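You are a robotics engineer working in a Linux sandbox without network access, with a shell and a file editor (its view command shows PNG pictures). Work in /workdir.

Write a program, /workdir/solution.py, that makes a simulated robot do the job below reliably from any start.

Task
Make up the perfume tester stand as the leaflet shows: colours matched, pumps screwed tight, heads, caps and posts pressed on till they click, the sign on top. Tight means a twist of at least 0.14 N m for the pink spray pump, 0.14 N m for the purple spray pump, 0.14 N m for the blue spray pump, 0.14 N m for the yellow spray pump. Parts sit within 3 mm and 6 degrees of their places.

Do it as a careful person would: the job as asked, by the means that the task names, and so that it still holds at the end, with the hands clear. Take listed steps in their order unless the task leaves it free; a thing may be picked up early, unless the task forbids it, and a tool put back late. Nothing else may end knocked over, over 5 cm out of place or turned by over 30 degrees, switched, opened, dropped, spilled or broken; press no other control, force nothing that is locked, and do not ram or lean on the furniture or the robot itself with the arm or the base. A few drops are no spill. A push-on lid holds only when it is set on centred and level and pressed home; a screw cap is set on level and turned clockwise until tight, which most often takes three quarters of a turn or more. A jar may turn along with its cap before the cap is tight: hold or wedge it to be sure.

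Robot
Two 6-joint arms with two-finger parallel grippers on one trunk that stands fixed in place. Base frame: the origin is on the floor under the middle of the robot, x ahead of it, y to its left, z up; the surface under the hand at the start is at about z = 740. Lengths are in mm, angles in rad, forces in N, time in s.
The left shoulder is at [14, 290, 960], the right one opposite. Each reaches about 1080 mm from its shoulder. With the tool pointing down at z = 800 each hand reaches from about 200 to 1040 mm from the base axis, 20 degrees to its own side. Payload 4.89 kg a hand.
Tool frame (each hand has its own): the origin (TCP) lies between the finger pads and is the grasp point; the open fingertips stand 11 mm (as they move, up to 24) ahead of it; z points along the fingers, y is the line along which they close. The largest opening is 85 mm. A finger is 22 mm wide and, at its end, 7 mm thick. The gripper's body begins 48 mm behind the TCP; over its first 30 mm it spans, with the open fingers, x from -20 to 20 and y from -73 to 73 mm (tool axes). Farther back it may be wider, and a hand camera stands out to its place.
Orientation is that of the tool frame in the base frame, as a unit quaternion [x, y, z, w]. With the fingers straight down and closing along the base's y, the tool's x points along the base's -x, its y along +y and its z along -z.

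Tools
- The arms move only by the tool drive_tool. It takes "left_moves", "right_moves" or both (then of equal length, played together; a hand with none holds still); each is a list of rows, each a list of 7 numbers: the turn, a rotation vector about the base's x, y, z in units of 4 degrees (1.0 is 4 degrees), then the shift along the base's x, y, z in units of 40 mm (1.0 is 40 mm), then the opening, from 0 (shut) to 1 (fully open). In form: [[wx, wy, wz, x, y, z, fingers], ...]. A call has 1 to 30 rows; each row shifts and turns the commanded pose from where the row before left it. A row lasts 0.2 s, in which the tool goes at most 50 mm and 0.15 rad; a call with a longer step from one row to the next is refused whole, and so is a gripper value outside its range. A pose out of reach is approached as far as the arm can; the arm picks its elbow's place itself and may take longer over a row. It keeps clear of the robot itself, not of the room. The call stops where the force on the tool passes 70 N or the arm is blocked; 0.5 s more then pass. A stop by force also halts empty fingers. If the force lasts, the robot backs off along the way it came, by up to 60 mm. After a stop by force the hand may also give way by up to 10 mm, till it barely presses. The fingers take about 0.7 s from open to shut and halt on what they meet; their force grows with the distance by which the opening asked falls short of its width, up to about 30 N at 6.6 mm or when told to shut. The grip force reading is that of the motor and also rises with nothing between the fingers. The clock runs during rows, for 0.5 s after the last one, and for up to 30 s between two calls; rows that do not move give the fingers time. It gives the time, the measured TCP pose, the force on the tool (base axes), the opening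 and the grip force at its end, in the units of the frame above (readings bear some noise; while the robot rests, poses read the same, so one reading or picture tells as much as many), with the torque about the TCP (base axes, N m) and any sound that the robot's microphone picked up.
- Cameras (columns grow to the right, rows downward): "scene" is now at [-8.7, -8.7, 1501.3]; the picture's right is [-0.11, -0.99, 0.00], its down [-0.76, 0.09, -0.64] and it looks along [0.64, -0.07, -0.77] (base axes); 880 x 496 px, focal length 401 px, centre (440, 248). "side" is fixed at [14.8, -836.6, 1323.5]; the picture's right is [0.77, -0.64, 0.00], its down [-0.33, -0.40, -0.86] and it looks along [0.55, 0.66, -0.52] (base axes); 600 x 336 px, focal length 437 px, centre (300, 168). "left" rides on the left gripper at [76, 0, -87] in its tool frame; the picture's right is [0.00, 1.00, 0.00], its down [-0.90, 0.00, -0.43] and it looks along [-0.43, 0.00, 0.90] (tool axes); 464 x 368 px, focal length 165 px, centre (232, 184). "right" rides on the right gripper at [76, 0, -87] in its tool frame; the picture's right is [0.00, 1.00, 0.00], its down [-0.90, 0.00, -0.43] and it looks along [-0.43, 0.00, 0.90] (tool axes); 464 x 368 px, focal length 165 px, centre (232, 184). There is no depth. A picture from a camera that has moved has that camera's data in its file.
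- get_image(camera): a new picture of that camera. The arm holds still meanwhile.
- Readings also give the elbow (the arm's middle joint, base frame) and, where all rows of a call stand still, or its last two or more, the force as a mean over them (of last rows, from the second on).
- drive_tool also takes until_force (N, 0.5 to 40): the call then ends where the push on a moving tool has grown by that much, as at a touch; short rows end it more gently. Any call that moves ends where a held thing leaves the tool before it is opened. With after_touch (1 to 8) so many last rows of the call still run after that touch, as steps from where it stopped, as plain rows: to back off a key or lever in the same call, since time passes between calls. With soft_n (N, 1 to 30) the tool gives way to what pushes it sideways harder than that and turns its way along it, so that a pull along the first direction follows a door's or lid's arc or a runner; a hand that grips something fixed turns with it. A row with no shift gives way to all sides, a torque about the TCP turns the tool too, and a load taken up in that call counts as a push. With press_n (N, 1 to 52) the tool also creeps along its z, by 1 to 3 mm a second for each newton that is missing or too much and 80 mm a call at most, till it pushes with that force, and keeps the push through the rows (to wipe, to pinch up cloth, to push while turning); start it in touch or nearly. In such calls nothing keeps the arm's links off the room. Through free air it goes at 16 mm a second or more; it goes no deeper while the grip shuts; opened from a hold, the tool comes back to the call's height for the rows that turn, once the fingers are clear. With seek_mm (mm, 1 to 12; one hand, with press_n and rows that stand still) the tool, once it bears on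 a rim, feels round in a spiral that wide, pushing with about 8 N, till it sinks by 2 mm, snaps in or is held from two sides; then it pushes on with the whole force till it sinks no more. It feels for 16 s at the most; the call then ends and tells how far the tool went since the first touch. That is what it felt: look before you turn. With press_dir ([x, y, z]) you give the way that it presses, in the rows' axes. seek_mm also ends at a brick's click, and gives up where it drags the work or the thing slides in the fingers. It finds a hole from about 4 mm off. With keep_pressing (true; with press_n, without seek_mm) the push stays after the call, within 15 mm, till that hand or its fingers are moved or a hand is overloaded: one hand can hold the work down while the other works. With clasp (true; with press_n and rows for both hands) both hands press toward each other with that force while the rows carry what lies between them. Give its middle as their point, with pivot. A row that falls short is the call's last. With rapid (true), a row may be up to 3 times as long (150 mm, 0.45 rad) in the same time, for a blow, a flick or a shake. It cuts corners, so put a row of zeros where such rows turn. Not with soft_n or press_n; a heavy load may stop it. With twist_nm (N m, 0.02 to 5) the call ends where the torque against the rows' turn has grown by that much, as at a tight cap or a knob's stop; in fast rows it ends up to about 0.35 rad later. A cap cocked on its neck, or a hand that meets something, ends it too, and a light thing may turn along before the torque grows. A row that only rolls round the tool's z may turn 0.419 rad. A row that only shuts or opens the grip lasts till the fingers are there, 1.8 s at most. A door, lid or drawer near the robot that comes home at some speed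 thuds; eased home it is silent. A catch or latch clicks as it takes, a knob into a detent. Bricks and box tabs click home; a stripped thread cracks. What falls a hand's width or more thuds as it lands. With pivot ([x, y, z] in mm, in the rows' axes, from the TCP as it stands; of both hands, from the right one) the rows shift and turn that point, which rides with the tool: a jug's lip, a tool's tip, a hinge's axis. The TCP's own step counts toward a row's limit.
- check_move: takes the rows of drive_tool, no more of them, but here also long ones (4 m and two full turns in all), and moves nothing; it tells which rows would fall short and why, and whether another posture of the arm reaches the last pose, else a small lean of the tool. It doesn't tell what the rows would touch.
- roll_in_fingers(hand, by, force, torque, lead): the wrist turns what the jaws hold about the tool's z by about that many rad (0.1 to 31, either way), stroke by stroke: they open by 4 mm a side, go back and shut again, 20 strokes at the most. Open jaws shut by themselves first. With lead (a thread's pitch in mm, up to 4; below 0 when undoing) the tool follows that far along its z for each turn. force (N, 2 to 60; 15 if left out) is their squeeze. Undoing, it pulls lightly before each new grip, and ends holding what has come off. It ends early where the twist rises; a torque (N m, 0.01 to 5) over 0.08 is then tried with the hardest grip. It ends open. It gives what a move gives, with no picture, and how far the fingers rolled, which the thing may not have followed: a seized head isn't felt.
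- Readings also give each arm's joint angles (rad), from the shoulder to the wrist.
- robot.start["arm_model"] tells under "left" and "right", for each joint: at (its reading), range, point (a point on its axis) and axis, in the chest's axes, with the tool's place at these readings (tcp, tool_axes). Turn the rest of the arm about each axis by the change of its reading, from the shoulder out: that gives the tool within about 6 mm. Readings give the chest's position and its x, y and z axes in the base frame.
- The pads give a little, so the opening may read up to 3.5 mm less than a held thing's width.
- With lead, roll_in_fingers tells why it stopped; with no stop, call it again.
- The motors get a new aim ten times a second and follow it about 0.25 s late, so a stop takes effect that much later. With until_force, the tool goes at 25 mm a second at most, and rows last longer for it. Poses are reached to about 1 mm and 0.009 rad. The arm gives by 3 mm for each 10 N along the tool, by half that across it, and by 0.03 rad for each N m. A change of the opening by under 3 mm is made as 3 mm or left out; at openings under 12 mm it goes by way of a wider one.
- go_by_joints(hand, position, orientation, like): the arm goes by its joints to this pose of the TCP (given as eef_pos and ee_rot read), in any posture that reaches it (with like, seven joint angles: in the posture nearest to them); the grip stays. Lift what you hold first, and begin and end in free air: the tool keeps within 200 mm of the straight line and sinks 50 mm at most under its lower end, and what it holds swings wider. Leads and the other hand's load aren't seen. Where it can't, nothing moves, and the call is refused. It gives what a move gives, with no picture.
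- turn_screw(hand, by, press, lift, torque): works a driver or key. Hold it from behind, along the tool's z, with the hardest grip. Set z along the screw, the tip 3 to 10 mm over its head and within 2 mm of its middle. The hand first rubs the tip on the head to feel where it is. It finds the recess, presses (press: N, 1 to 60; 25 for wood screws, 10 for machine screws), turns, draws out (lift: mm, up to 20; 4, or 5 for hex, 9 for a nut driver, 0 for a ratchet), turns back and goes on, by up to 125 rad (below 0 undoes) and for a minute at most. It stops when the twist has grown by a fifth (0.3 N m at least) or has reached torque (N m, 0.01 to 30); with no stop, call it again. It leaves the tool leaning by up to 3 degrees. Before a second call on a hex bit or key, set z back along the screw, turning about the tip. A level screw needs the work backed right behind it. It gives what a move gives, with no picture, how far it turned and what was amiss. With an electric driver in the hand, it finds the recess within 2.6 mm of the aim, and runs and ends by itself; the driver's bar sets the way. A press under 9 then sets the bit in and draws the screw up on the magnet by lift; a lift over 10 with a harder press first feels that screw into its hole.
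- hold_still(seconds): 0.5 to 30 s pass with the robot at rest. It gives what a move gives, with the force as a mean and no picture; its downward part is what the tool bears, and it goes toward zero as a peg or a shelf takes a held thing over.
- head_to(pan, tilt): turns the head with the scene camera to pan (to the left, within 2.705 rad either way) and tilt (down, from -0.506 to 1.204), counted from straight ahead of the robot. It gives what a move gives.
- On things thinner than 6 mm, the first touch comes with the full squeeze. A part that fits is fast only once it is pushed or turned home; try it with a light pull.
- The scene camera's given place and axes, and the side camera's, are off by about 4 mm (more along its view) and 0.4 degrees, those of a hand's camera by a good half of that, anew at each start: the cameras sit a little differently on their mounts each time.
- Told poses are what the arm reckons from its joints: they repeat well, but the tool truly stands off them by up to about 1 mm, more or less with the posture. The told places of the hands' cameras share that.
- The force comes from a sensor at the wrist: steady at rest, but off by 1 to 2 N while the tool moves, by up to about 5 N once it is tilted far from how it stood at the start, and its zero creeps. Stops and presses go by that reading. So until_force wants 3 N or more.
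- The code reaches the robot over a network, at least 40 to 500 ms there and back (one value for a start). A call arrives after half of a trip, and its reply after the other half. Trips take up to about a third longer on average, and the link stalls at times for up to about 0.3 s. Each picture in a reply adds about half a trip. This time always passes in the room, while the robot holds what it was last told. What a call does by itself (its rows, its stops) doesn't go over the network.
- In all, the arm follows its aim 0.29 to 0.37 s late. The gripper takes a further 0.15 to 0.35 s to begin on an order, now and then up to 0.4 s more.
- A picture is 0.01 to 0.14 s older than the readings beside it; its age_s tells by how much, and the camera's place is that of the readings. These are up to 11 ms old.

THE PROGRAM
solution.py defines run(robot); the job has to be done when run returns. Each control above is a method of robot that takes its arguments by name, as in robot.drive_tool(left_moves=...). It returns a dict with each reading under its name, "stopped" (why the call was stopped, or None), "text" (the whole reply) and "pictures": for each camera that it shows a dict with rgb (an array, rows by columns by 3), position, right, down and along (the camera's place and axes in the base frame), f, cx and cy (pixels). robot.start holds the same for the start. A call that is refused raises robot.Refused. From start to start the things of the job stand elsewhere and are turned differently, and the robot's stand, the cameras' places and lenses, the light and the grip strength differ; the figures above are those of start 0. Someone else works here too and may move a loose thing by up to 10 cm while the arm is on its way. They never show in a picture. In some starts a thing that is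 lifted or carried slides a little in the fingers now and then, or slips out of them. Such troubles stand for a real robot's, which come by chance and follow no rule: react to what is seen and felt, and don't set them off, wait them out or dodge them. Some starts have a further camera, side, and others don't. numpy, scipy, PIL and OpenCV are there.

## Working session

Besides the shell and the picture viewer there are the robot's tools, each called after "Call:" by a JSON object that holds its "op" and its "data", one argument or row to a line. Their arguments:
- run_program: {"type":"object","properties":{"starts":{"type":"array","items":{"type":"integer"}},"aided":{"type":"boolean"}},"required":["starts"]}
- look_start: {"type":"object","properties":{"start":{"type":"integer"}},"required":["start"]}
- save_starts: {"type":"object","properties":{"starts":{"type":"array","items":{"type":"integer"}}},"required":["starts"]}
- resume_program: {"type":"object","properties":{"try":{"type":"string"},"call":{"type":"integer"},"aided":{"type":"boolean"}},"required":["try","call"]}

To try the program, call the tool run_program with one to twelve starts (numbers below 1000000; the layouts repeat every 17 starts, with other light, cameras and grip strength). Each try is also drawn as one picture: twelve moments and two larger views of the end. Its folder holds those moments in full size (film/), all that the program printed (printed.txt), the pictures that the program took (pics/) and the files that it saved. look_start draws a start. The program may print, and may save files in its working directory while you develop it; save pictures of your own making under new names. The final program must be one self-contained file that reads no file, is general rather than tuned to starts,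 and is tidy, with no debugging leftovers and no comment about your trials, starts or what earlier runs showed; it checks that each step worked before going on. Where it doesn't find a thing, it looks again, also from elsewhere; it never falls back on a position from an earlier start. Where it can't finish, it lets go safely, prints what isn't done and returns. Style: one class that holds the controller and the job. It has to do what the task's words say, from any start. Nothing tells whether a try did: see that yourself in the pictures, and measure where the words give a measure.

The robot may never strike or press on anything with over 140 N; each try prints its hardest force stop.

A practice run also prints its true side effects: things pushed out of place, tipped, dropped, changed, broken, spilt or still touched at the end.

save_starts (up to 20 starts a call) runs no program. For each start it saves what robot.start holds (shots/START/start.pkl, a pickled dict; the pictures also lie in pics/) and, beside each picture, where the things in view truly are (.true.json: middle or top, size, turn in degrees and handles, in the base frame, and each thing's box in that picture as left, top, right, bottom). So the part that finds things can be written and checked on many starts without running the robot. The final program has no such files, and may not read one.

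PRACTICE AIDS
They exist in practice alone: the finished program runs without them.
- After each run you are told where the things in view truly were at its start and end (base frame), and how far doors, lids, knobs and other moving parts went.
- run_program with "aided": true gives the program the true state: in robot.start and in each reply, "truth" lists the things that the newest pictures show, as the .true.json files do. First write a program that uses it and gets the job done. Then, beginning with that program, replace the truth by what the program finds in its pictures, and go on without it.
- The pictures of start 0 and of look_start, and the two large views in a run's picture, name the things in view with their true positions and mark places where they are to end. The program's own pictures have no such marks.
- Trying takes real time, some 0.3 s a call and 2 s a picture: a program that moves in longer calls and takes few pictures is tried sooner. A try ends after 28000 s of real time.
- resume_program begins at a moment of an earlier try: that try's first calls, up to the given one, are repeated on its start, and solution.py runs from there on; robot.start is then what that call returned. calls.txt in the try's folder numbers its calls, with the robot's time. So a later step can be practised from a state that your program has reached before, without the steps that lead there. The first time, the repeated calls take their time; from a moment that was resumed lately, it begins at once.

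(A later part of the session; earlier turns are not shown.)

```bash
cd /workdir; cat src/c_job.py
```

```text
from b_sight import *
# ---------------------------------------------------------------- the job

SEATING = {  # in the leaflet's order: heights over the seat at the last look, on the rim, surely inside and at rest;
    # the spacing of tries on the rim; the force to feel with and the most that a click may take
    "bottle": Record(gap=48, rim=22, inside=11, rest=0, spacing=2, feel=10, push=0),
    "pump": Record(gap=80, rim=13, inside=11.8, rest=10.5, spacing=1.2, feel=4, push=0),
    "head": Record(gap=45, rim=10, inside=7.8, rest=5.5, spacing=1.2, feel=4, push=30),
    "cap": Record(gap=45, rim=6, inside=3.8, rest=1.5, spacing=1.2, feel=4, push=32),
    "post": Record(gap=42, rim=19.5, inside=15, rest=2, spacing=1.2, feel=5, push=45),
    "sign": Record(gap=45, rim=24, inside=12, rest=0, spacing=1.2, feel=6, push=0)}
RESTS = {"bottle": (0, 90), "pump": (90, 86.5, 126), "head": (0, 90, 180), "cap": (0, 90, 180), "post": (90, 0)}
SYMMETRY = {"bottle": 4, "sign": 2}
LARGE = ("stand", "rack", "block", "sign")
FLAT = (2.5, 2.5, 0, 0, 0, 0.05)
TAPS = np.array(sorted(((x + y % 2 / 2, y * 0.866, 0) for x in range(-4, 5) for y in range(-2, 3)),
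                       key=lambda shift: np.hypot(0.8 * shift[0], shift[1]))[:21])
TWIST = 0.2  # N m, well over what counts as tight
APPROACH = 45
DROP = 6  # the most by which a part may be let go over the table
MARGIN = 25  # from other things while crossing the table
CARRY = 15  # a row's length with a load
CLEAR = 0.43  # the share of a thing's edges that has to be seen where its model has them
TRIES = 16


def cheapest(costs, rows, columns):
    row, column = np.unravel_index(costs.argmin(), costs.shape)
    return rows[row], columns[column]


class Job:
    def __init__(self, robot):
        self.robot, self.reading = robot, robot.start
        self.chance = np.random.default_rng(0)
        self.hands = [self.new_hand(name) for name in HANDS]
        self.greys, self.daring, self.clicked = {}, 0, False
        kinds = [(kind, None) for kind in ("leaflet", *LARGE, "post", "post")]
        kinds += itertools.product(("bottle", "pump", "cap", "head"), COLOURS)
        self.things = [Record(name=f"{colour or 'the'} {kind}", kind=kind, colour=colour, shape=shape_of(kind, colour),
                              frame=None, known=False, upset=False, mounted=False, pressed=False, fast=False,
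                              done=False, tries=0) for kind, colour in kinds]
        self.stand, self.pockets, self.border = self.thing("stand"), {}, None

    def new_hand(self, name):
        start, joints = self.robot.start, self.robot.start["arm_model"][name]
        real = norm(joints["axis"], axis=1) > 0.5
        points, axes, zero, limits = (np.array(joints[key])[real] for key in ("point", "axis", "at", "range"))
        chest, tool = pose(start["chest position"]), pose(joints["tcp"])
        chest[:3, :3], tool[:3, :3] = np.transpose(start["chest axes"]), np.transpose(joints["tool_axes"])
        arm = Record(chest=chest, tool=tool, points=points, axes=unit(axes), zero=zero, limits=limits)
        hand = Record(name=name, side=HANDS[name], arm=arm, sag=0.0, twist=np.eye(4), opening=85, parked=False,
                      held=None, load=None, origin=None, grip=0, direct=False, goes=0, middles=[0.0])
        hand.aim = self.tool(hand)
        hand.camera = inv(hand.aim) @ view_of(start["pictures"][name]).told
        return hand

    def all_of(self, kind):
        return [thing for thing in self.things if thing.kind == kind]

    def thing(self, kind, colour=None):
        return next(thing for thing in self.all_of(kind) if thing.colour == colour)

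    def around(self, without=()):
        """The things whose places are known, less some."""
        return [thing for thing in self.things if thing.known and all(thing is not other for other in without)]

    def neighbours(self, part, reach):
        """The loose parts that come within reach of a part, the nearest first."""
        tree = cKDTree(placed(part.frame, part.shape.skin))
        gaps = [(tree.query(placed(thing.frame, thing.shape.skin))[0].min(), thing)
                for thing in self.around([part]) if thing.kind in SEATING and not thing.mounted]
        return [thing for gap, thing in sorted(gaps, key=lambda one: one[0]) if gap < reach]

    def column(self, part):
        """A part, and those of its colour that are on the stand."""
        return [part] + [one for one in self.things if one.mounted and part.colour and one.colour == part.colour]

    def holder(self, part):
        return next((hand for hand in self.hands if hand.held is part), None)

    def seat_of(self, part):
        """The pose in which a part is to end."""
        if part.kind == "post":
            return self.stand.frame @ pose((*POST_HOLES[part is self.all_of("post")[0]], 30))
        if part.kind == "sign":
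            return self.stand.frame @ pose((0, POST_HOLES[0][1], 145.3))
        height = {"bottle": 8, "pump": 80, "head": 108, "cap": 98.7}[part.kind]
        return self.stand.frame @ pose((*self.pockets[part.colour], height))

    def put(self, thing, frame):
        """Notes a thing's pose. What is mounted moves with the stand."""
        if thing is self.stand:
            for part in self.things:
                if part.mounted:
                    part.frame = frame @ inv(thing.frame) @ part.frame
        thing.frame, thing.known = frame, True

    def lose(self, part):
        part.known = part.mounted = part.pressed = part.fast = part.done = False
        part.upset = True

    # ------------------------------------------------------------ moving

    def tool(self, hand):
        turn = Rotation.from_quat(self.reading[hand.name + "_ee_rot"]).as_rotvec()
        return pose(self.reading[hand.name + "_eef_pos"] + UP * hand.sag, turn)

    def width(self, hand):
        return self.reading[hand.name + "_gripper_width"]

    def drive(self, hand, *targets, pace=45, rest=0, **options):
        """Moves through poses in straight lines. Tells whether a touch, if one was asked for, ended the move.

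        Rows count from the commanded pose, which can't be read. So hand.aim keeps its account, and is drawn
        toward the readings after moves that are long enough for the arm to have followed them closely.
        """
        rows, step = [], np.zeros(3)
        for target in targets:
            step, turn = step_between(hand.aim, target)
            count = int(np.ceil(max(norm(step) / pace, norm(turn) / 0.14, 1e-3)))
            rows += [np.r_[np.degrees(turn) / 4 / count, step / 40 / count, hand.opening / 85].tolist()] * count
            hand.aim = target
        rows += [[0.0] * 6 + [hand.opening / 85]] * rest
        for first in range(0, len(rows), 30):
            self.reading = self.robot.drive_tool(**{hand.name + "_moves": rows[first:first + 30]}, **options)
            self.clicked |= "snap" in self.reading["text"] or "click" in self.reading["text"]
            if "out of reach" in self.reading["text"]:
                raise RuntimeError("the arm doesn't get there")
            if stopped := self.reading["stopped"]:
                break
        shift, turn = step_between(hand.aim, self.tool(hand))
        if stopped and "as was asked" not in stopped:
            raise RuntimeError(stopped)
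        if stopped:
            hand.aim = nudged(hand.aim, unit(step) * (shift @ unit(step)))
        elif norm(step) > 3.5:
            hand.aim = nudged(hand.aim, shift / 2, turn / 2)
        return bool(stopped)

    def set_fingers(self, hand, opening):
        hand.opening = min(opening, 85)
        self.drive(hand, rest=2)

    def cloud(self, without=()):
        skins = [placed(thing.frame, thing.shape.skin) for thing in self.around(without)]
        return cKDTree(np.vstack([np.zeros((1, 3))] + skins), balanced_tree=False)

    def room(self, tools, skin, without=()):
        """For each tool pose, the least gap from points that ride with it to the things around, up to 30 mm.

        Some slack is taken off for the points far behind the TCP, which stray more.
        """
        gaps = self.cloud(without).query(placed(tools, skin), distance_upper_bound=38)[0]
        return np.minimum((gaps + 0.04 * np.minimum(skin[:, 2], 0)).min(1), 30)

    def skyline(self, points):
        """The height of what stands near each of some points. A thing that is lost may stand anywhere."""
        def cells(places):
            return tuple(np.moveaxis(np.clip(places[..., :2] / 5 + (0, 200), 0, 399).astype(int), -1, 0))

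        lost = [thing.shape for thing in self.things[1:] if not (thing.known or self.holder(thing))]
        tops = np.full((400, 400), TABLE + max((np.ptp(shape.corners[:, 2]) for shape in lost), default=0))
        cloud = self.cloud().data
        np.maximum.at(tops, cells(cloud), cloud[:, 2])
        return cv2.dilate(tops, cv2.getStructuringElement(cv2.MORPH_ELLIPSE, (MARGIN // 5 * 2 + 1,) * 2))[cells(points)]

    def inland(self, points):
        """How far points lie within the part of the table on which the things were found."""
        return -(points[..., :2] @ self.border[:, :2].T + self.border[:, 2]).max(-1)

    def skin_of(self, hand):
        """Points on a hand and on what it holds, in the tool frame."""
        skins = [gripper(round(opening)).skin for opening in (self.width(hand), hand.opening)]
        return np.vstack([skins[0], placed(hand.load, hand.held.shape.skin[::4]) if hand.held else skins[1]])

    def strain(self, hand, tools, without=()):
        """For each pose, how awkward it is for the arm: infinite out of reach or if the wrist would hit something."""
        angles, reached = arm_angles(hand.arm, tools)
        joints = arm_chain(hand.arm, angles)[1]
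        wrist = np.stack([drawn_back(tools, 242)[:, :3, 3], joints[:, 4], joints[:, 3],
                          0.75 * joints[:, 3] + 0.25 * joints[:, 2]], 1)
        gaps = np.minimum(self.cloud(without).query(wrist, distance_upper_bound=100)[0], wrist[..., 2] - TABLE).min(1)
        ahead, own_side = np.hstack([wrist, tools[:, None, :3, 3]]).T[:2] * [[[1]], [[hand.side]]]
        free = ((np.hypot(ahead, own_side) > 195) & (np.hypot(ahead - 60, own_side + 420) > 400)
                & (-380 < own_side) & (own_side < 800))
        folded = (angles[:, 4] > 2.5) | (angles[:, 2] > 2.3) & (angles[:, 3] > 4.1)
        cost = (3 * ramp(gaps, 100, 72) + 2 * ramp(abs(angles[:, 5]), 1.8, 3) + 2 * ramp(angles[:, 2], 0.9, 0.3)
                + 4 * ramp(abs(angles[:, 4] - np.pi / 2), 0.8, 1.5) + 2 * ramp(own_side[-1], 0, -400))
        return np.where(reached & ~folded & (gaps > 72) & free.all(0), cost, np.inf)

    def travel(self, hand, target):
        """Goes to a pose with the other hand out of the way."""
        for other in self.hands:
            if other is not hand and not other.parked:
                self.park(other)
        self.cross(hand, target)

    def cross(self, hand, target):
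        """Goes over all things to a pose, turning the way that the joints do. A load is carried gently."""
        hand.parked, ends, pace = False, np.array([hand.aim, target]), CARRY if hand.held else 45
        angles = arm_angles(hand.arm, ends)[0]
        turns = arm_chain(hand.arm, np.linspace(*angles, 21))[0]
        sweep = 20 * max(norm(step_between(*pair)[1]) for pair in zip(turns, turns[1:]))
        count = 2 + int(max(norm(step_between(*ends)[0]) / (pace - 1), sweep / 0.135))
        line = arm_chain(hand.arm, np.linspace(*angles, count))[0]
        line[:, :3, 3] = np.linspace(*ends[:, :3, 3], count)
        way = hand.held and self.low_way(hand, line) or self.high_way(hand, line)
        self.drive(hand, *way, target, pace=pace, rest=1)
        if norm(step_between(self.tool(hand), target)[0]) > 2:
            hand.aim = self.tool(hand)
            self.drive(hand, target, rest=1)

    def high_way(self, hand, line):
        """A line of poses raised over all things, and bent where the arm would be stretched straight or folded shut."""
        floor = TABLE + (100 if all(post.known or self.holder(post) for post in self.all_of("post")) else 200)
        way, skin = line.copy(), self.skin_of(hand)
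        for height in np.arange(floor, 1200, 20):
            way[:, :3, 3] = np.maximum(line[:, :3, 3], (-np.inf, -np.inf, height))
            for _ in range(8):
                elbow = arm_angles(hand.arm, way)[0][:, 2]
                if not (ahead := 10 * (elbow > 2.6) - 10 * (elbow < 0.2)).any():
                    break
                way[:, 0, 3] += ahead
            if placed(way, skin)[..., 2].min() > floor and self.room(way, skin).min() > MARGIN:
                break
        return list(way)

    def low_way(self, hand, line):
        """A line of poses, bent and raised so that the load keeps low and off the table's edges; or None.

        What falls from high up bounces and rolls far.
        """
        share, steps = np.linspace(0, 1, len(line))[:, None], np.arange(len(line))
        bends = np.array(list(itertools.product(*[range(-120, 121, 40)] * 2, [0])))
        ways = nudged(np.tile(line, (len(bends), 1, 1, 1)), bends[:, None] * 4 * share * (1 - share))
        points = placed(ways, self.skin_of(hand)[::2])
        least = ways[..., 2, 3] + (self.skyline(points) + MARGIN - points[..., 2]).max(2)
        least[:, [0, -1]] = np.maximum(least[:, [0, -1]], line[[0, -1], 2, 3])
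        ways[..., 2, 3] = (least[:, None] - 1.5 * CARRY * np.maximum(abs(steps - steps[:, None]) - 1, 0)).max(2)
        track = placed(ways @ hand.load, hand.held.shape.middle)[:, :, 0]
        risk = (track[..., 2] - TABLE) * (1 + ramp(self.inland(track), 60, -60) * 4)
        costs = (risk[:, 1:] * (norm(np.diff(track, axis=1), axis=2) + 5)).sum(1)
        return next((list(way) for way in ways[np.argsort(costs)[:12]]
                     if np.isfinite(self.strain(hand, way)).all()), None)

    def park(self, hand):
        self.cross(hand, nudged(DOWN, (330, 600 * hand.side, 1080), UP * 0.5 * hand.side))
        hand.parked = True

    # ------------------------------------------------------------ seeing

    def look(self, hand=None):
        """A picture from a hand's camera or, without a hand, from the head's."""
        name = hand.name if hand else "scene"
        view = view_of(self.robot.get_image(camera=name)["pictures"][name])
        view.hand = hand
        wipe(view)
        if hand:
            self.align(view)
            view.tool = nudged(view.told @ inv(hand.camera), UP * hand.sag)
            draw(view, gripper(round(self.width(hand))), view.tool)
            view.hand_depth = view.depth
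            if hand.held:
                hand.held.frame = view.tool @ hand.load
        grey, greys = table_colour(view), self.greys.setdefault(name, [])
        if grey is not None:
            greys.append(grey)
        sort_colours(view, np.median(greys, 0) if greys else np.full(3, 90.0))
        return view

    def align(self, view):
        if view.hand:
< truncated lines 274-687 >
...12, 120, 8)[:, None]
        moved = points + shifts[:, :, None]
        struck = np.any([within(placed(inv(thing.frame), moved.reshape(-1, 3)), thing.shape.bodies, -2)
                         for thing in self.around([part])], 0).reshape(moved.shape[:3]).any(2)
        room = np.minimum(self.cloud([part]).query(moved)[0], np.minimum(self.inland(moved) + 50, 35)).mean(2)
        free = struck.cumsum(1) == 0
        return shifts[free][np.argsort((norm(shifts, axis=2) / 15 - room)[free])]

    def plan_shove(self, part):
        """A hand, the pose of its shut fingers behind a part, and the shift that pushes the part into the open."""
        points = placed(part.frame, part.shape.skin)
        middle, bottom = points.mean(0), points[:, 2].min()
        stances = np.array([pose((0, aside, bottom - middle[2] + 3 + abs(lean) / 6)) @ spin @ pitched(180 + lean)
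                            for aside in (0, 8, -8) for spin in spins(4) for lean in range(-40, 41, 20)])
        for shift in self.ways_out(part)[:80]:
            frame = pose(middle, UP * np.arctan2(shift[1], shift[0]))
            along, across, _ = placed(inv(frame), points).T
            tools = drawn_back(frame @ pose((along[abs(across) < 16].min() - 20, 0, 0)) @ stances, fingertip(0))
            costs, shift = self.rate(tools, 0, [], self.hands), shift + 10 * unit(shift)
            for share in np.linspace(1, 0, int(norm(shift) / 15), endpoint=False):
                if (usable := np.isfinite(costs).any(0)).any():
                    costs[:, usable] += self.rate(nudged(tools[usable], shift * share), 0, [part], self.hands)
            if np.isfinite(costs).any():
                return *cheapest(costs, self.hands, tools), shift
        self.lose(part)
        raise RuntimeError("there is no way to take it")

    def shove(self, part):
        """Gently pushes a part that can't be taken where it lies. It is to be looked for afterwards."""
        hand, tool, shift = self.plan_shove(part)
        hand.opening = 0
        self.travel(hand, drawn_back(tool, 100))
        self.lose(part)
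        if not self.drive(hand, tool, pace=5, rest=1, until_force=5):
            self.drive(hand, nudged(tool, shift), pace=4, rest=1, until_force=5)
            self.drive(hand, nudged(hand.aim, -5 * unit(shift)), pace=5)
        self.drive(hand, drawn_back(hand.aim, APPROACH), pace=15, rest=1)

    # ------------------------------------------------------------ assembling

    def sight_seat(self, view, part):
        """Measures the stand and what a part goes on to, as far as they are in view. Gives the part's seat."""
        stand = self.stand
        self.compose([view], [stand])
        if len(edges_in(view, stand.shape, inv(view.frame) @ stand.frame)) > 150:
            fit = self.best_fit(stand, [view], [
                (stand.frame @ pose((x, y, 0)), (1.5, 1.5, 0, 0, 0, 0.005), -0.1 * bool(x or y))
                for x, y in ((0, 0), (3, 0), (-3, 0), (0, 3), (0, -3))])
            if fit.support < CLEAR:
                stand.known = False
                raise RuntimeError("the stand isn't where it was")
            self.put(stand, fit.frame)
        kinds = {"pump": ["bottle"], "head": ["pump"], "cap": ["pump", "head"]}.get(part.kind, [])
        below, seat = [self.thing(kind, part.colour) for kind in kinds], self.seat_of(part)
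        self.compose([view], below)
        change, support = fit_body([view], below, (0.6, 0.6, 0, 0, 0, 0), pose(seat[:3, 3]))
        if below and support < 0.3 and not part.mounted:
            self.lose(below[-1])
            raise RuntimeError(f"the {below[-1].kind} isn't there")
        return change @ seat if support > 0.35 else seat

    def height(self, hand, seat):
        """How high the held part is over a seat."""
        return (self.tool(hand) @ hand.load - seat)[2, 3]

    def lower(self, hand, seat):
        """Lowers the held part toward a seat until it rests on something. Gives its height over the seat."""
        seating, start = SEATING[hand.held.kind], self.height(hand, seat)
        near = seating.rim + 3
        legs = [(start - 4, 4, 4), (near, 4, seating.feel)] if start > near + 8 else [(near, 4, 4)]
        for height, pace, force in legs + [(seating.rest - 4, 1.2, seating.feel)]:
            if self.drive(hand, nudged(seat, UP * height) @ inv(hand.load), pace=pace, rest=1, until_force=force):
                break
        return self.height(hand, seat)

    def feel_in(self, hand, seat):
        """Lowers the held part into a seat and gives its height. From the rim it is tried a little to the side."""
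        seating, heights = SEATING[hand.held.kind], []
        shifts = TAPS * seating.spacing + 0.3 * min(self.daring, 1) * self.chance.uniform(-1, 1, 3) * (1, 1, 0)
        for shift in shifts:
            heights.append(self.lower(hand, seat @ pose(shift)))
            if not seating.inside < heights[-1] < seating.rim + 6:
                return heights[-1]
            self.drive(hand, nudged(hand.aim, UP * (seating.rim + 7 - heights[-1])))
        return self.lower(hand, seat @ pose(shifts[np.argmin(heights)]))

    def insert(self, hand, seat):
        """Sets the held part on its seat, pushes it on if it is to click, and lets go."""
        part, seating = hand.held, SEATING[hand.held.kind]
        spin, self.clicked = inv(self.seat_of(part)) @ seat, False
        hand.goes += 1
        self.travel(hand, nudged(seat, UP * (seating.gap + 10)) @ inv(hand.load))
        for last in (False, True):
            view = self.look(hand)
            if not self.measure_load(hand, view) or abs(self.width(hand) - hand.grip) > 3:
                raise RuntimeError("it sits askew in the fingers")
            seat = self.sight_seat(view, part) @ spin
            if not last:
                self.drive(hand, nudged(seat, UP * seating.gap) @ inv(hand.load), rest=1)
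        height = self.feel_in(hand, seat)
        if height > max(seating.inside, seating.rest + 5):
            raise RuntimeError("it doesn't go in")
        if seating.push:
            self.push(hand, height + 1, seating.push)
        part.mounted, part.upset = True, False
        part.fast = part.pressed = self.clicked if seating.push else part.kind != "pump"
        self.release(hand)
        part.frame = nudged(self.seat_of(part) @ spin, UP * seating.rest * (not part.fast))

    def push(self, hand, depth, force):
        """Pushes down until it clicks, the force is reached or the depth is used up. Tells whether it clicked."""
        start = hand.aim
        for step in np.arange(3, depth + force / 2.3, 3):
            if self.clicked or self.reading[hand.name + "_ft_force"][2] > force:
                break
            self.drive(hand, nudged(start, UP * -step), pace=1)
        self.drive(hand, nudged(hand.aim, UP * max(self.tool(hand)[2, 3] - hand.aim[2, 3], 0)))
        return self.clicked

    def proud(self, part):
        """How high a mounted part stands over its seat."""
        return (part.frame - self.seat_of(part))[2, 3]

    def inspect(self, part, hand):
        """Looks at a mounted part and notes its height. Gives its seat, and whether the part is seen there."""
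        view = self.look(hand)
        seat = self.sight_seat(view, part)
        if (frame := self.fit_on_seat(part, [view], seat)) is not None:
            part.frame = at_height(self.seat_of(part), frame[2, 3])
        return seat, frame is not None

    def from_above(self, part, tips, opening):
        """Brings a hand over a mounted part. Gives the hand, and its pose with the tips that high over the seat."""
        holds = spins(24) @ pose(UP * (tips + fingertip(opening))) @ DOWN
        frame = at_height(self.seat_of(part), part.frame[2, 3])
        costs = self.rate(frame @ holds, opening, self.column(part), self.hands)
        if np.isinf(costs).all():
            raise RuntimeError("there is no room over it")
        hand, hold = cheapest(costs + [[2 * hand.parked] for hand in self.hands], self.hands, holds)
        hand.opening = opening
        self.travel(hand, drawn_back(frame @ hold, APPROACH))
        tool = self.inspect(part, hand)[0] @ hold
        self.drive(hand, drawn_back(tool, APPROACH - 15 + self.proud(part)), pace=10, rest=1)
        return hand, tool

    def press(self, part):
        """Presses a part home with the shut fingertips, which also feel whether it is there and how high it stands.

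        One that is down but silent after two full presses is home, too. One that stays high is to be set on anew.
        """
        seating, self.clicked = SEATING[part.kind], False
        hand, tool = self.from_above(part, part.shape.corners[:, 2].max(), 0)
        for back, pace in ((max(self.proud(part), seating.rest) + 5, 5), (-8, 1.2)):
            if self.drive(hand, drawn_back(tool, back), pace=pace, until_force=5):
                break
        if (self.tool(hand) - tool)[2, 3] < -4:
            self.lose(part)
            raise RuntimeError("it isn't on its seat")
        self.push(hand, 8, 50 if seating.push else 15)
        height = (self.tool(hand) - tool)[2, 3]
        part.frame, part.mounted, part.upset = nudged(self.seat_of(part), UP * height), height < 4, height >= 4
        part.fast, part.pressed = part.mounted and (self.clicked or part.pressed or not seating.push), part.mounted
        self.drive(hand, drawn_back(tool, APPROACH + height), pace=15, rest=1)

    def screw(self, pump):
        """Turns a pump down until the twist is well over what counts as tight, and checks that it sits low.

        The fingers follow the thread down, and go back up between turns lest they grip the bottle's shoulder.
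        """
        hand, tool = self.from_above(pump, 10, 42)
        if self.drive(hand, tool, pace=4, rest=1, until_force=6):
            raise RuntimeError("the fingers met something")
        self.set_fingers(hand, 0)
        if abs(self.width(hand) - 28.5) > 3:
            self.lose(pump)
            raise RuntimeError("the fingers missed it")
        for _ in range(5):
            self.reading = self.robot.roll_in_fingers(hand=hand.name, by=8, force=30, torque=TWIST, lead=3)
            tight = "torque asked" in (self.reading["stopped"] or "")
            hand.aim = self.tool(hand)
            self.set_fingers(hand, 44)
            if tight:
                pump.frame = self.seat_of(pump)
                break
            self.drive(hand, at_height(hand.aim, tool[2, 3]), rest=1)
        self.release(hand)
        self.inspect(pump, hand)
        pump.fast = tight and self.proud(pump) < 3.5

    def finish(self, part, hand):
        """Makes a mounted part fast, unless the hand that is still over it has done so and sees it at home."""
        if not (part.fast and hand and self.inspect(part, hand)[1] and self.proud(part) < 3.5):
            (self.screw if part.kind == "pump" else self.press)(part)
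        if not part.fast:
            raise RuntimeError("it isn't fast yet")
        part.frame, part.done = self.seat_of(part), True

    def advance(self, part, plan):
        """Takes a part on from the state that it is in. What else is taken or held is put down out of the way."""
        if not self.stand.known:
            return self.locate(self.stand)
        if plan:
            self.fetch(plan)
        hand = next((hand for hand in self.hands if hand.held), None)
        if hand:
            onward = hand.held is part and hand.direct and hand.goes < 2
            seat = self.goal_for(hand, self.seat_of(part)) if onward else None
            if seat is None:
                return self.set_down(hand)
            self.insert(hand, seat)
        elif not part.known:
            return self.locate(part)
        elif not part.mounted:
            return self.shove(part)
        self.finish(part, hand)

    def choose(self, parts):
        """The part to work on next and, if something is to be taken, the plan for that.

        A part goes straight to its seat or, if that is awkward, by way of a spare place. If it can't be taken at
        all, a neighbour is moved aside.
        """
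        begun = list(filter(self.holder, parts)) + [part for part in parts if part.mounted or not part.known]
        if begun or not self.stand.known or any(hand.held for hand in self.hands):
            return (begun + parts)[0], None
        errands = [(part, part.frame) for part in parts]
        if plan := self.plan(errands, True):
            relay = not plan.part.upset and self.plan([(plan.part, plan.frame)], False, plan.cost - 7)
            return plan.part, relay or plan
        if plan := self.plan(errands, False):
            return plan.part, plan
        part = min(parts, key=lambda part: part.tries)
        others = [] if part.upset and part.tries % 3 else self.neighbours(part, 70)
        plans = (self.plan([(other, other.frame)], False) for other in others)
        return part, next(filter(None, plans), None)

    def recover(self):
        """After a trouble: notes a lost load, and opens and draws back the empty hands."""
        for hand in self.hands:
            hand.aim = self.tool(hand)
            if hand.held:
                self.drive(hand, rest=3)
            if hand.held and self.width(hand) < 2:
                hand.held.frame = hand.aim @ hand.load
                self.lose(hand.held)
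                hand.held = None
            if not (hand.parked or hand.held):
                self.release(hand)

    def attempt(self, name, action, *arguments):
        """Does something, and gets clear again if it goes wrong. Tells whether it went well."""
        try:
            action(*arguments)
            return True
        except (RuntimeError, self.robot.Refused) as trouble:
            print(f"{name}: {trouble}")
        for _ in range(2):
            with contextlib.suppress(RuntimeError, self.robot.Refused):
                self.recover()
                break
        return False

    def undone(self):
        return [part for kind in SEATING for part in self.all_of(kind) if not part.done]

    def due(self):
        """The parts of the leaflet's first unfinished step that are still worth a try."""
        undone = self.undone()
        return [part for part in undone if part.kind == undone[0].kind and part.tries < TRIES]

    def run(self):
        ready = any(self.attempt("the table", self.get_bearings, shift) for shift in (0, 20, -20))
        while ready and (parts := self.due()):
            self.daring = min(part.tries for part in parts) / 2
            part, plan = self.choose(parts)
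            self.attempt(part.name, self.advance, part, plan)
            part.tries += 1
        for hand in self.hands:
            if hand.held:
                self.attempt(hand.held.name, self.set_down, hand)
            self.attempt("the hands", self.park, hand)
        left = ", ".join(part.name for part in self.undone())
        print(f"Not done: {left}" if left else "The stand is made up.")


def run(robot):
    Job(robot).run()
```

```bash
cd /workdir; sed -n 270,480p src/c_job.py
```

```text
        return view

    def align(self, view):
        if view.hand:
            view.frame = nudged(view.told @ view.hand.twist, UP * view.hand.sag)

    def compose(self, views, without=()):
        """Enters all known and held things in the views, less some."""
        held = [hand.held for hand in self.hands if hand.held and all(hand.held is not other for other in without)]
        for view in views:
            wipe(view)
            for thing in self.around(without) + held:
                draw(view, thing.shape, thing.frame)

    def rests(self, thing, upset):
        """The ways in which a thing may rest on the table. Unless it was upset, only the first is expected."""
        frames = np.array([pitched(angle) for angle in RESTS.get(thing.kind, [0])[:None if upset else 1]])
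        return nudged(frames, np.outer(TABLE - bottom_of(thing.shape, frames), UP))

    def upheld(self, thing, frames):
        """The poses, those over the stand raised on to its top."""
        if not (thing.upset and self.stand.known):
            return frames
        middles = placed(inv(self.stand.frame) @ frames, thing.shape.middle)[:, 0]
        levels = TABLE + 30 * (abs(middles[:, :2]) < (145, 66)).all(1)
        return nudged(frames, np.outer(levels - bottom_of(thing.shape, frames), UP))

    def variants(self, part, count):
        """For each way in which a part may rest, so many poses that point all round and keep its core in place."""
        x, y, _ = part.frame[:3, 2]
        frames = spun(np.arctan2(y, x)) @ spins(count) @ self.rests(part, True)[:, None]
        shifts = core_of(part.shape, part.frame) - core_of(part.shape, frames)
        return [self.upheld(part, rests) for rests in nudged(frames, shifts * (1, 1, 0))]

    def berths(self, thing):
        """The poses that a thing would have in the holes of its holder."""
        kind, holes, top = {"pump": ("rack", RACK_HOLES, 64), "post": ("block", BLOCK_HOLES, 25.5)}.get(
            thing.kind, (None, None, None))
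        if kind and self.thing(kind).known:
            return self.thing(kind).frame @ pose([(*hole, top) for hole in holes])
        return []

    def search(self, thing, views, reach=np.inf):
        """The pose of a thing that fits the views' colours best, within reach of its last place, and its match."""
        rests = self.rests(thing, thing.upset)
        if thing.upset:
            rests = np.vstack([rests, nudged(rests, UP * 30)])
        frames = guesses_for(views, thing.shape, rests, self.chance)
        allowed = (abs(frames[:, :2, 3] - (700, 0)) < (420, 750)).all(1)
        if thing.kind == "leaflet":
            allowed &= frames[:, 0, 0] > 0.9
        if thing.frame is not None:
            allowed &= norm(frames[:, :2, 3] - thing.frame[:2, 3], axis=1) < reach
        match, stride = matcher(views, thing.shape), np.ptp(thing.shape.corners, axis=0).max() / 12 + 2
        found = [(None, -1)]
        if allowed.any():
            found.append(climb(match, thing.shape, frames[allowed][:1500], self.chance, stride))
        if len(berths := self.berths(thing)):
            frame, score = climb(match, thing.shape, berths, self.chance, 2)
            found.append((frame, score + 0.1))
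        return max(found, key=lambda one: one[1])

    def spot(self, things, views, reach=np.inf):
        """Finds things that look alike. Each order is tried, as the first one found takes its pixels from the rest."""
        trials = []
        for order in itertools.permutations(things):
            trial, copies = [], [copy.copy(view) for view in views]
            for view in copies:
                view.depth, view.spent = view.depth.copy(), copy.deepcopy(view.spent)
            for thing in order:
                frame, score = self.search(thing, copies, reach)
                if score > 0.12:
                    trial.append((thing, frame, score))
                    for view in copies:
                        draw(view, thing.shape, frame)
            trials.append(trial)
        for thing, frame, _ in max(trials, key=lambda trial: sum(score for *_, score in trial)):
            self.put(thing, frame)
            if thing.kind in LARGE:
                self.measure(thing, [view for view in views if view.hand], (4, 4, 0, 0, 0, 0.05))
            for view in views:
                draw(view, thing.shape, thing.frame)

    def spot_missing(self, views, reach=np.inf):
        """Searches the views for the things whose places aren't known, but for those that may have fallen over."""
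        self.compose(views)
        for thing in self.things[1:]:
            if not (thing.known or thing.upset or self.holder(thing)):
                twins = [self.thing("cap", thing.colour)] if thing.kind == "pump" else []
                self.spot([thing] + [twin for twin in twins if not (twin.known or twin.upset or self.holder(twin))],
                          [view for view in views if view.hand or thing.kind in LARGE], reach)

    def measure(self, thing, views, spread):
        """Corrects a thing's pose by its edges in views composed without it. Gives the share of edge confirmed."""
        change, support = fit_body(views, [thing], spread, pose(thing.frame[:3, 3]))
        if support > 0.35:
            self.put(thing, change @ thing.frame)
        return support

    def best_fit(self, part, views, starts, pivot=None):
        """Fits a part by its edges in views composed without it. Each start is a pose, its spread and a bonus.

        Gives the best pose, with the share of edge confirmed and the match of the colours there.
        """
        match, fits = matcher(views, part.shape), []
        for frame, spread, bonus in starts:
            change, support = fit_body(views, [Record(shape=part.shape, frame=frame)], spread,
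                                       pose(placed(frame, part.shape.middle)[0]) if pivot is None else pivot)
            colour = match((change @ frame)[None])[0][0]
            merit = bonus + support + 0.3 * colour
            fits.append(Record(frame=change @ frame, support=support, colour=colour, merit=merit))
        return max(fits, key=lambda fit: fit.merit)

    def refresh(self, views, reach):
        """Notes which loose things have left their places, as far as the views show, and looks for them in reach."""
        self.compose(views)
        for thing in self.around([self.thing("leaflet")]):
            (score,), (share,) = matcher(views, thing.shape, drawn=True)(thing.frame[None])
            if share > 0.45 and score < -0.6 and not thing.mounted:
                thing.known = False
        self.spot_missing(views, reach)

    def sweep(self, hand, stations):
        """Pictures from the stations or from a little above them, as far as the hand gets there."""
        views, hand.opening = [], 0 if hand.held else 85
        for tool in stations:
            tools = pose(np.outer(np.arange(6) * 25, UP)) @ tool
            usable = np.isfinite(self.strain(hand, tools)) & (self.room(tools, self.skin_of(hand)) > 25)
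            if usable.any():
                self.travel(hand, tools[usable][0])
                views.append(self.look(hand))
        return views

    def survey(self, shift=(0, 0, 0)):
        """Pictures of the whole table."""
        views = []
        for hand, lanes in zip(self.hands, ((400, 80), (-560, -250))):
            places = [(x, lanes[0], 990) for x in (500, 680, 860)] + [(x, lanes[1], 990) for x in (860, 680, 500)]
            views += self.sweep(hand, pose(np.add(places, shift)) @ DOWN)
        return views

    def circle_round(self, place, z):
        """Pictures of a place from all sides."""
        centre = np.clip(place[:2], (400, -680), (920, 600))
        stations = pose((*centre, z)) @ spun(np.radians([-135, -45, 45, 135])) @ pose((-90, 0, 0)) @ DOWN
        return self.sweep(self.hands[int(place[1] < -50)], stations)

    def calibrate(self, hand):
        """Finds how the camera truly sits on the hand, and the hand's error in height, from views of the stand."""
        stand, (x, y) = self.stand, self.stand.frame[:2, 3]
        bearing = np.arctan2(y - 420 * hand.side, x - 60) + 0.2 * hand.side
        sides = (-135, 0, 20), (-45, 0, 20), (-45, 35, 80), (45, 35, 80), (45, 0, 20), (135, 0, 20)
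        views = self.sweep(hand, [pose((x, y, 950), UP * (bearing + np.radians(yaw))) @ pose((out, 0, 0))
                                  @ pitched(180 + lean) for yaw, lean, out in sides])
        self.compose(views, [stand])
        self.put(stand, climb(matcher(views, stand.shape), stand.shape, stand.frame[None], self.chance, 5)[0])

        def scenes(numbers):
            frame = nudged(stand.frame, numbers[6:9], UP * numbers[9])
            return [(view, stand.shape, inv(view.frame @ pose(numbers[:3], numbers[3:6])) @ frame) for view in views]

        numbers, support = fit_edges(scenes, (4, 4, 6, 0.01, 0.01, 0.01, 4, 4, 2, 0.02), (5, 4, 3, 2, 1.5, 1.5))
        if len(views) < 2 or support < 0.6:
            raise RuntimeError("the stand isn't seen clearly")
        hand.twist, hand.sag = hand.twist @ pose(numbers[:3], numbers[3:6]), hand.sag - numbers[8]
        hand.aim = nudged(hand.aim, -UP * numbers[8])
        self.put(stand, nudged(stand.frame, numbers[6:9] * (1, 1, 0), UP * numbers[9]))
        return views

    def read_tags(self, views):
        """Gives each colour the pocket with its tag."""
        votes, tags = 0.0, placed(self.stand.frame, np.c_[TAGS, np.full(len(TAGS), 30)])
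        for view in views:
            pixels, inside = lookup(view, placed(inv(view.frame), tags))
            votes += np.array([view.maps[colour][pixels] * inside for colour in COLOURS], float)
        order = max(itertools.permutations(range(len(TAGS))), key=lambda order: np.trace(votes[:, order]))
        self.pockets = {colour: POCKETS[index] for colour, index in zip(COLOURS, order)}

    def get_bearings(self, shift):
        """Finds the stand, checks the cameras against it, and finds all else."""
        for thing in self.things:
            thing.known, thing.frame = False, None
        for hand in self.hands:
            self.park(hand)
        views = [self.look()]
        self.spot([self.thing("leaflet")], views)
        views += self.survey((shift, shift, 0))
        self.compose(views)
        self.spot([self.stand], views)
        if not self.stand.known:
            raise RuntimeError("the stand isn't found")
        close = [view for hand in self.hands[::-1] for view in self.calibrate(hand)]
        for view in views + close:
            self.align(view)
        self.read_tags(close)
        self.spot_missing(views + close[::3])
        self.border = ConvexHull(self.cloud().data[1:, :2]).equations

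    def locate(self, thing):
        """Looks for a thing that isn't where it was: first around its last place, then over the whole table."""
        last = thing.frame
        for shift in (None, (0, 0, 0), (60, 110, 20))[last is None:]:
            views = self.survey(shift) if shift else self.circle_round(last[:3, 3], 960)
            self.refresh(views, np.inf if shift else 300)
            if thing is not self.stand and not (thing.known and self.examine(thing)):
                self.spot_fallen(thing, views)
            if thing.known:
                return
        thing.frame = last
        raise RuntimeError("it isn't found")
```

```bash
cd /workdir; sed -n 480,690p src/c_job.py
```

```text
    def fit_on_seat(self, part, views, seat):
        """Fits a part that is thought to be on a seat, at whatever height. Gives None if it isn't there."""
        self.compose(views, [part])
        heights = np.arange(0, SEATING[part.kind].rim + 3, 3)
        starts = [(nudged(seat, UP * height), (0.5, 0.5, 1.5, 0, 0, 0.01), -height / 400) for height in heights]
        starts += [(frame, (1.5, 1.5, 1.5, 0.08, 0.08, 0.01), bonus - 0.08) for frame, _, bonus in starts[1:]]
        fit = self.best_fit(part, views, starts)
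        return fit.frame if min(fit.support, fit.merit) > CLEAR + 0.12 else None

    def spot_fallen(self, part, views):
        """Looks for a part on its seat, then lying anyhow. A guess that proves wrong has used up its pixels."""
        self.compose(views, [self.stand])
        self.measure(self.stand, views, (1.5, 1.5, 0, 0, 0, 0.005))
        frame = self.fit_on_seat(part, views, self.seat_of(part))
        part.upset = frame is None
        if frame is not None:
            part.frame, part.known, part.mounted = frame, True, True
            return
        for _ in range(3):
            self.spot([part], views)
            if part.known and self.examine(part):
                return

    def examine(self, part):
        """Finds from close by how a part rests, which may be askew. Tells whether it is truly there."""
        shape, middle = part.shape, placed(part.frame, part.shape.middle)[0]
        views = self.circle_round(middle, middle[2] + 125)
        self.compose(views, [part])
        match = matcher(views, shape)
        frames = [part.frame] + [climb(match, shape, rests, self.chance, 4)[0] for rests in self.variants(part, 24)]
        frames += [end_for_end(shape, frame) for frame in frames if lying(frame)]
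        fit = self.best_fit(part, views, [(frame, spread, bonus + 0.04 * (frame[2, 2] > 0.9)) for frame in frames
                                          for spread, bonus in ((FLAT, 0), ((3, 3, 3, 0.15, 0.15, 0.1), -0.08))])
        part.frame = nudged(fit.frame, UP * max(TABLE - bottom_of(shape, fit.frame), 0))
        part.known = min(fit.support, fit.merit) > CLEAR
        return part.known

    def check_ends(self, part, hand):
        """Looks aslant at both ends of a head or cap to tell which is open. Tells whether that is as it was thought."""
        middle, (x, y, _) = placed(part.frame, part.shape.middle)[0], part.frame[:3, 2]
        views = self.sweep(hand, pose(middle + UP * 50) @ spun(np.arctan2(y, x)) @ spins(2) @ pitched(150))
        self.compose(views, [part])
        frames = part.frame, end_for_end(part.shape, part.frame)
        merits = [sum(self.best_fit(part, [view], [(frame, FLAT, 0)]).merit for view in views) for frame in frames]
        part.frame = frames[int(merits[1] > merits[0] + 0.03)]
        return part.frame is frames[0]

    # ------------------------------------------------------------ grasping

    def rate(self, tools, opening, without, hands, drop=0):
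        """For each hand and pose, a cost for reach and for room on the way in.

        The table may stop the fingers short of a pose by as much as their load may drop.
        """
        shape, costs = gripper(round(opening)), np.full((len(hands), len(tools)), np.inf)
        usable = np.flatnonzero((tools[:, 2, 2] < 0.1) & (abs(tools[:, 2, 1]) < 0.52))
        usable = usable[bottom_of(shape, tools[usable]) > TABLE + 0.9 - drop]
        gaps = np.full(len(usable), np.inf)
        for back in (0, 20, APPROACH, 70, 100):
            gaps = np.minimum(gaps, self.room(drawn_back(tools[usable], back), shape.skin, without))
            usable, gaps = usable[gaps > 2.5], gaps[gaps > 2.5]
            if not len(usable):
                break
        else:
            both = np.vstack([tools[usable], drawn_back(tools[usable], 100)])
            costs[:, usable] = [self.strain(hand, both, without).reshape(2, -1).max(0) for hand in hands]
            costs[:, usable] += 6 * ramp(gaps, 9, 2.5) + 2 * ramp(gaps, 22, 9) + 8 * abs(tools[usable, 2, 1])
        return costs + self.daring * self.chance.random(costs.shape)

    def turned(self, part, frames):
        """The poses together with those that look the same for this part."""
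        return (np.reshape(frames, (-1, 1, 4, 4)) @ spins(SYMMETRY.get(part.kind, 24))).reshape(-1, 4, 4)

    def plan(self, errands, direct, least=np.inf):
        """The cheapest way to take a part to its seat or, if not direct, to a spare place; None if none costs less.

        Each errand is a part, all of one kind, and the pose that it is taken from.
        """
        best, goals_of = None, self.seat_of if direct else self.spare_places
        errands = [(part, frame, self.turned(part, goals_of(part))) for part, frame in errands]
        for hold, (part, frame, goals) in itertools.product(holds_for(errands[0][0].kind), errands):
            if least < hold.cost + 1 + part.tries or direct and not hold.seats:
                continue
            grasps, opening = self.turned(part, frame) @ hold.tool, hold.width + 8
            costs = self.rate(grasps, opening, [part], self.hands) + [[0.7 * hand.parked] for hand in self.hands]
            costs += hold.cost + part.tries + self.daring * self.chance.random()
            if costs.min() < least:
                costs += self.rate(goals @ hold.tool, opening, self.column(part), self.hands, DROP).min(1)[:, None]
            if costs.min() < least:
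                least, (hand, grasp) = costs.min(), cheapest(costs, self.hands, grasps)
                best = Record(cost=least, direct=direct, part=part, frame=frame, hand=hand, hold=hold, grasp=grasp)
        return best

    def spare_places(self, part):
        """Some poses in which a part could rest on the table, clear of all else and of the edges."""
        rests = self.rests(part, True)[{"pump": slice(1, 2), "post": slice(1)}.get(part.kind, slice(2))]
        frames = (pose(self.chance.uniform((500, -400, 0), (850, 400, 0), (300, 3)))
                  @ spun(self.chance.uniform(0, 2 * np.pi, 300)) @ rests[np.arange(300) % len(rests)])
        points = placed(frames, part.shape.skin[::10])
        gaps = np.minimum(self.cloud([part]).query(points)[0], self.inland(points) + 50).min(1)
        return frames[np.argsort(-np.minimum(gaps, 60), kind="stable")[:16]]

    def sight(self, part, hand):
        """Measures a loose part and its neighbours from close by. Tells whether it is still about where it was."""
        view, before = self.look(hand), part.frame
        self.compose([view], [part])
        coloured = climb(matcher([view], part.shape), part.shape, before[None], self.chance, 3.5)[0]
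        starts = [(before, FLAT, 0.1), (coloured, FLAT, 0)]
        if part.kind == "pump" and lying(before):
            starts += [(frame, FLAT, 0) for frame in np.vstack(self.variants(part, 2))]
        fit = self.best_fit(part, [view], starts)
        part.known = fit.support > 0.3 and fit.colour > -0.35 and fit.support + fit.colour > 0.3
        if part.known:
            part.frame = fit.frame
        self.refresh([view], 130)
        for other in self.neighbours(part, 40):
            self.compose([view], [other])
            self.measure(other, [view], FLAT)
        return part.known and norm(part.frame[:3, 3] - before[:3, 3]) < 10 and part.frame[:3, 2] @ before[:3, 2] > 0.95

    def fetch(self, plan):
        """Takes a part as planned, looking twice on the way in, and lifts it."""
        part, hand, hold = plan.part, plan.hand, plan.hold
        if part.upset and part.kind in ("head", "cap") and not self.check_ends(part, hand):
            raise RuntimeError("it is the other way round")
        hand.opening = hold.width + 8
        self.travel(hand, drawn_back(plan.grasp, 100))
        for legs in ([(90, 10), (30, 5)], [(25, 5), (5, 5), (0, 2)]):
            if not self.sight(part, hand):
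                raise RuntimeError("it has moved")
            grasps = part.frame @ spins(SYMMETRY.get(part.kind, 720)) @ hold.tool
            grasp = grasps[np.argmax((grasps[:, :3, :3] * plan.grasp[:3, :3]).sum((1, 2)))]
            if self.room(drawn_back(grasp, np.arange(0, 90, 15)), self.skin_of(hand), [part]).min() < 1.2:
                raise RuntimeError("something is in the way")
            for back, pace in legs:
                if self.drive(hand, drawn_back(grasp, back), pace=pace, rest=1, until_force=5) and back:
                    self.lose(part)
                    raise RuntimeError("the fingers met something")
        self.set_fingers(hand, 0)
        if not -4 < self.width(hand) - hold.width < 1.5:
            self.lose(part)
            raise RuntimeError("the fingers missed it")
        shift, turn = step_between(np.eye(4), inv(self.tool(hand)) @ grasp)
        hand.load = pose((shift[0], np.median(hand.middles), shift[2]), turn * (0, 1, 0)) @ inv(hold.tool)
        hand.held, hand.origin, part.known = part, self.tool(hand) @ hand.load, False
        hand.grip, hand.direct, hand.goes = self.width(hand), plan.direct, 0
        self.measure_load(hand, self.look(hand), carried=False)
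        hand.middles.append((hand.load @ hold.tool)[1, 3])
        self.drive(hand, nudged(hand.aim, UP * 30), pace=10)

    def measure_load(self, hand, view, carried=True):
        """Finds how the held part sits in the fingers, where it may have slid down. Tells whether that is clear.

        Sideways it lies in the middle between the pads, which gets better known with each part taken.
        """
        part, pivot = hand.held, view.tool @ pose(UP * 15)
        if self.width(hand) < 2:
            raise RuntimeError("it has slipped out")
        level = unit(np.cross(pivot[:3, 1], UP))
        pivot[:3, :3] = np.transpose([level, pivot[:3, 1], np.cross(level, pivot[:3, 1])])
        shifts = (0.3, 0.3, 0.4) if carried else (1, max(1 / len(hand.middles), 0.3), 0.4)
        starts = [(part.frame, (*shifts, 0.003, 0.003, 0.003), 0.06)]
        starts += [(nudged(part.frame, -UP * slide), (0.3, 0.3, 1.5, 0.003, 0.005, 0.003), -slide / 1000)
                   for slide in range(3, 39 * carried, 3)]
        self.compose([view], [part])
        fit = self.best_fit(part, [view], starts, pivot)
        if fit.support > CLEAR:
            part.frame, hand.load = fit.frame, inv(view.tool) @ fit.frame
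        return fit.support > CLEAR or fit.colour > 0.3

    def goal_for(self, hand, goal):
        """The goal, turned as the held part allows so that it is handiest; or None if it can't be reached."""
        goals = self.turned(hand.held, goal)
        costs = self.rate(goals @ inv(hand.load), self.width(hand) + 8, self.column(hand.held), [hand], DROP)
        return goals[costs.argmin()] if np.isfinite(costs).any() else None

    def release(self, hand):
        """Lets go of what the hand holds, and draws back."""
        if hand.held:
            self.put(hand.held, self.tool(hand) @ hand.load)
        hand.held = None
        if not hand.opening:
            self.set_fingers(hand, round(self.width(hand)) + 9)
        self.drive(hand, drawn_back(hand.aim, APPROACH), pace=15, rest=1)

    def set_down(self, hand):
        """Puts the held part down where it is handy to take anew or, failing that, back where it was.

        One that has failed to go in may not be as it was thought, and is to be looked for afresh.
        """
        part = hand.held
        goals = [self.goal_for(hand, place) for _ in range(2) for place in self.spare_places(part)]
        goals = [goal for goal in goals if goal is not None][:12] or [hand.origin]
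        onward = self.plan([(part, goal) for goal in goals], True)
        goal = onward.frame if onward else goals[0]
        self.travel(hand, nudged(goal, UP * 60) @ inv(hand.load))
        self.measure_load(hand, self.look(hand))
        for height, pace in ((50, 10), (10, 5), (-12, 1.5)):
            if self.drive(hand, nudged(goal, UP * height) @ inv(hand.load), pace=pace, until_force=4):
                break
        self.release(hand)
        part.frame, part.upset, part.known = goal, True, not hand.goes

    def ways_out(self, part):
        """The shifts along which a part is free to slide to where it has more room, the best first."""
        points = placed(part.frame, part.shape.skin[::len(part.shape.skin) // 60])
        shifts = (spun(self.chance.random()) @ spins(24))[:, None, :3, 0] * np.geomspace(12, 120, 8)[:, None]
        moved = points + shifts[:, :, None]
        struck = np.any([within(placed(inv(thing.frame), moved.reshape(-1, 3)), thing.shape.bodies, -2)
                         for thing in self.around([part])], 0).reshape(moved.shape[:3]).any(2)
```

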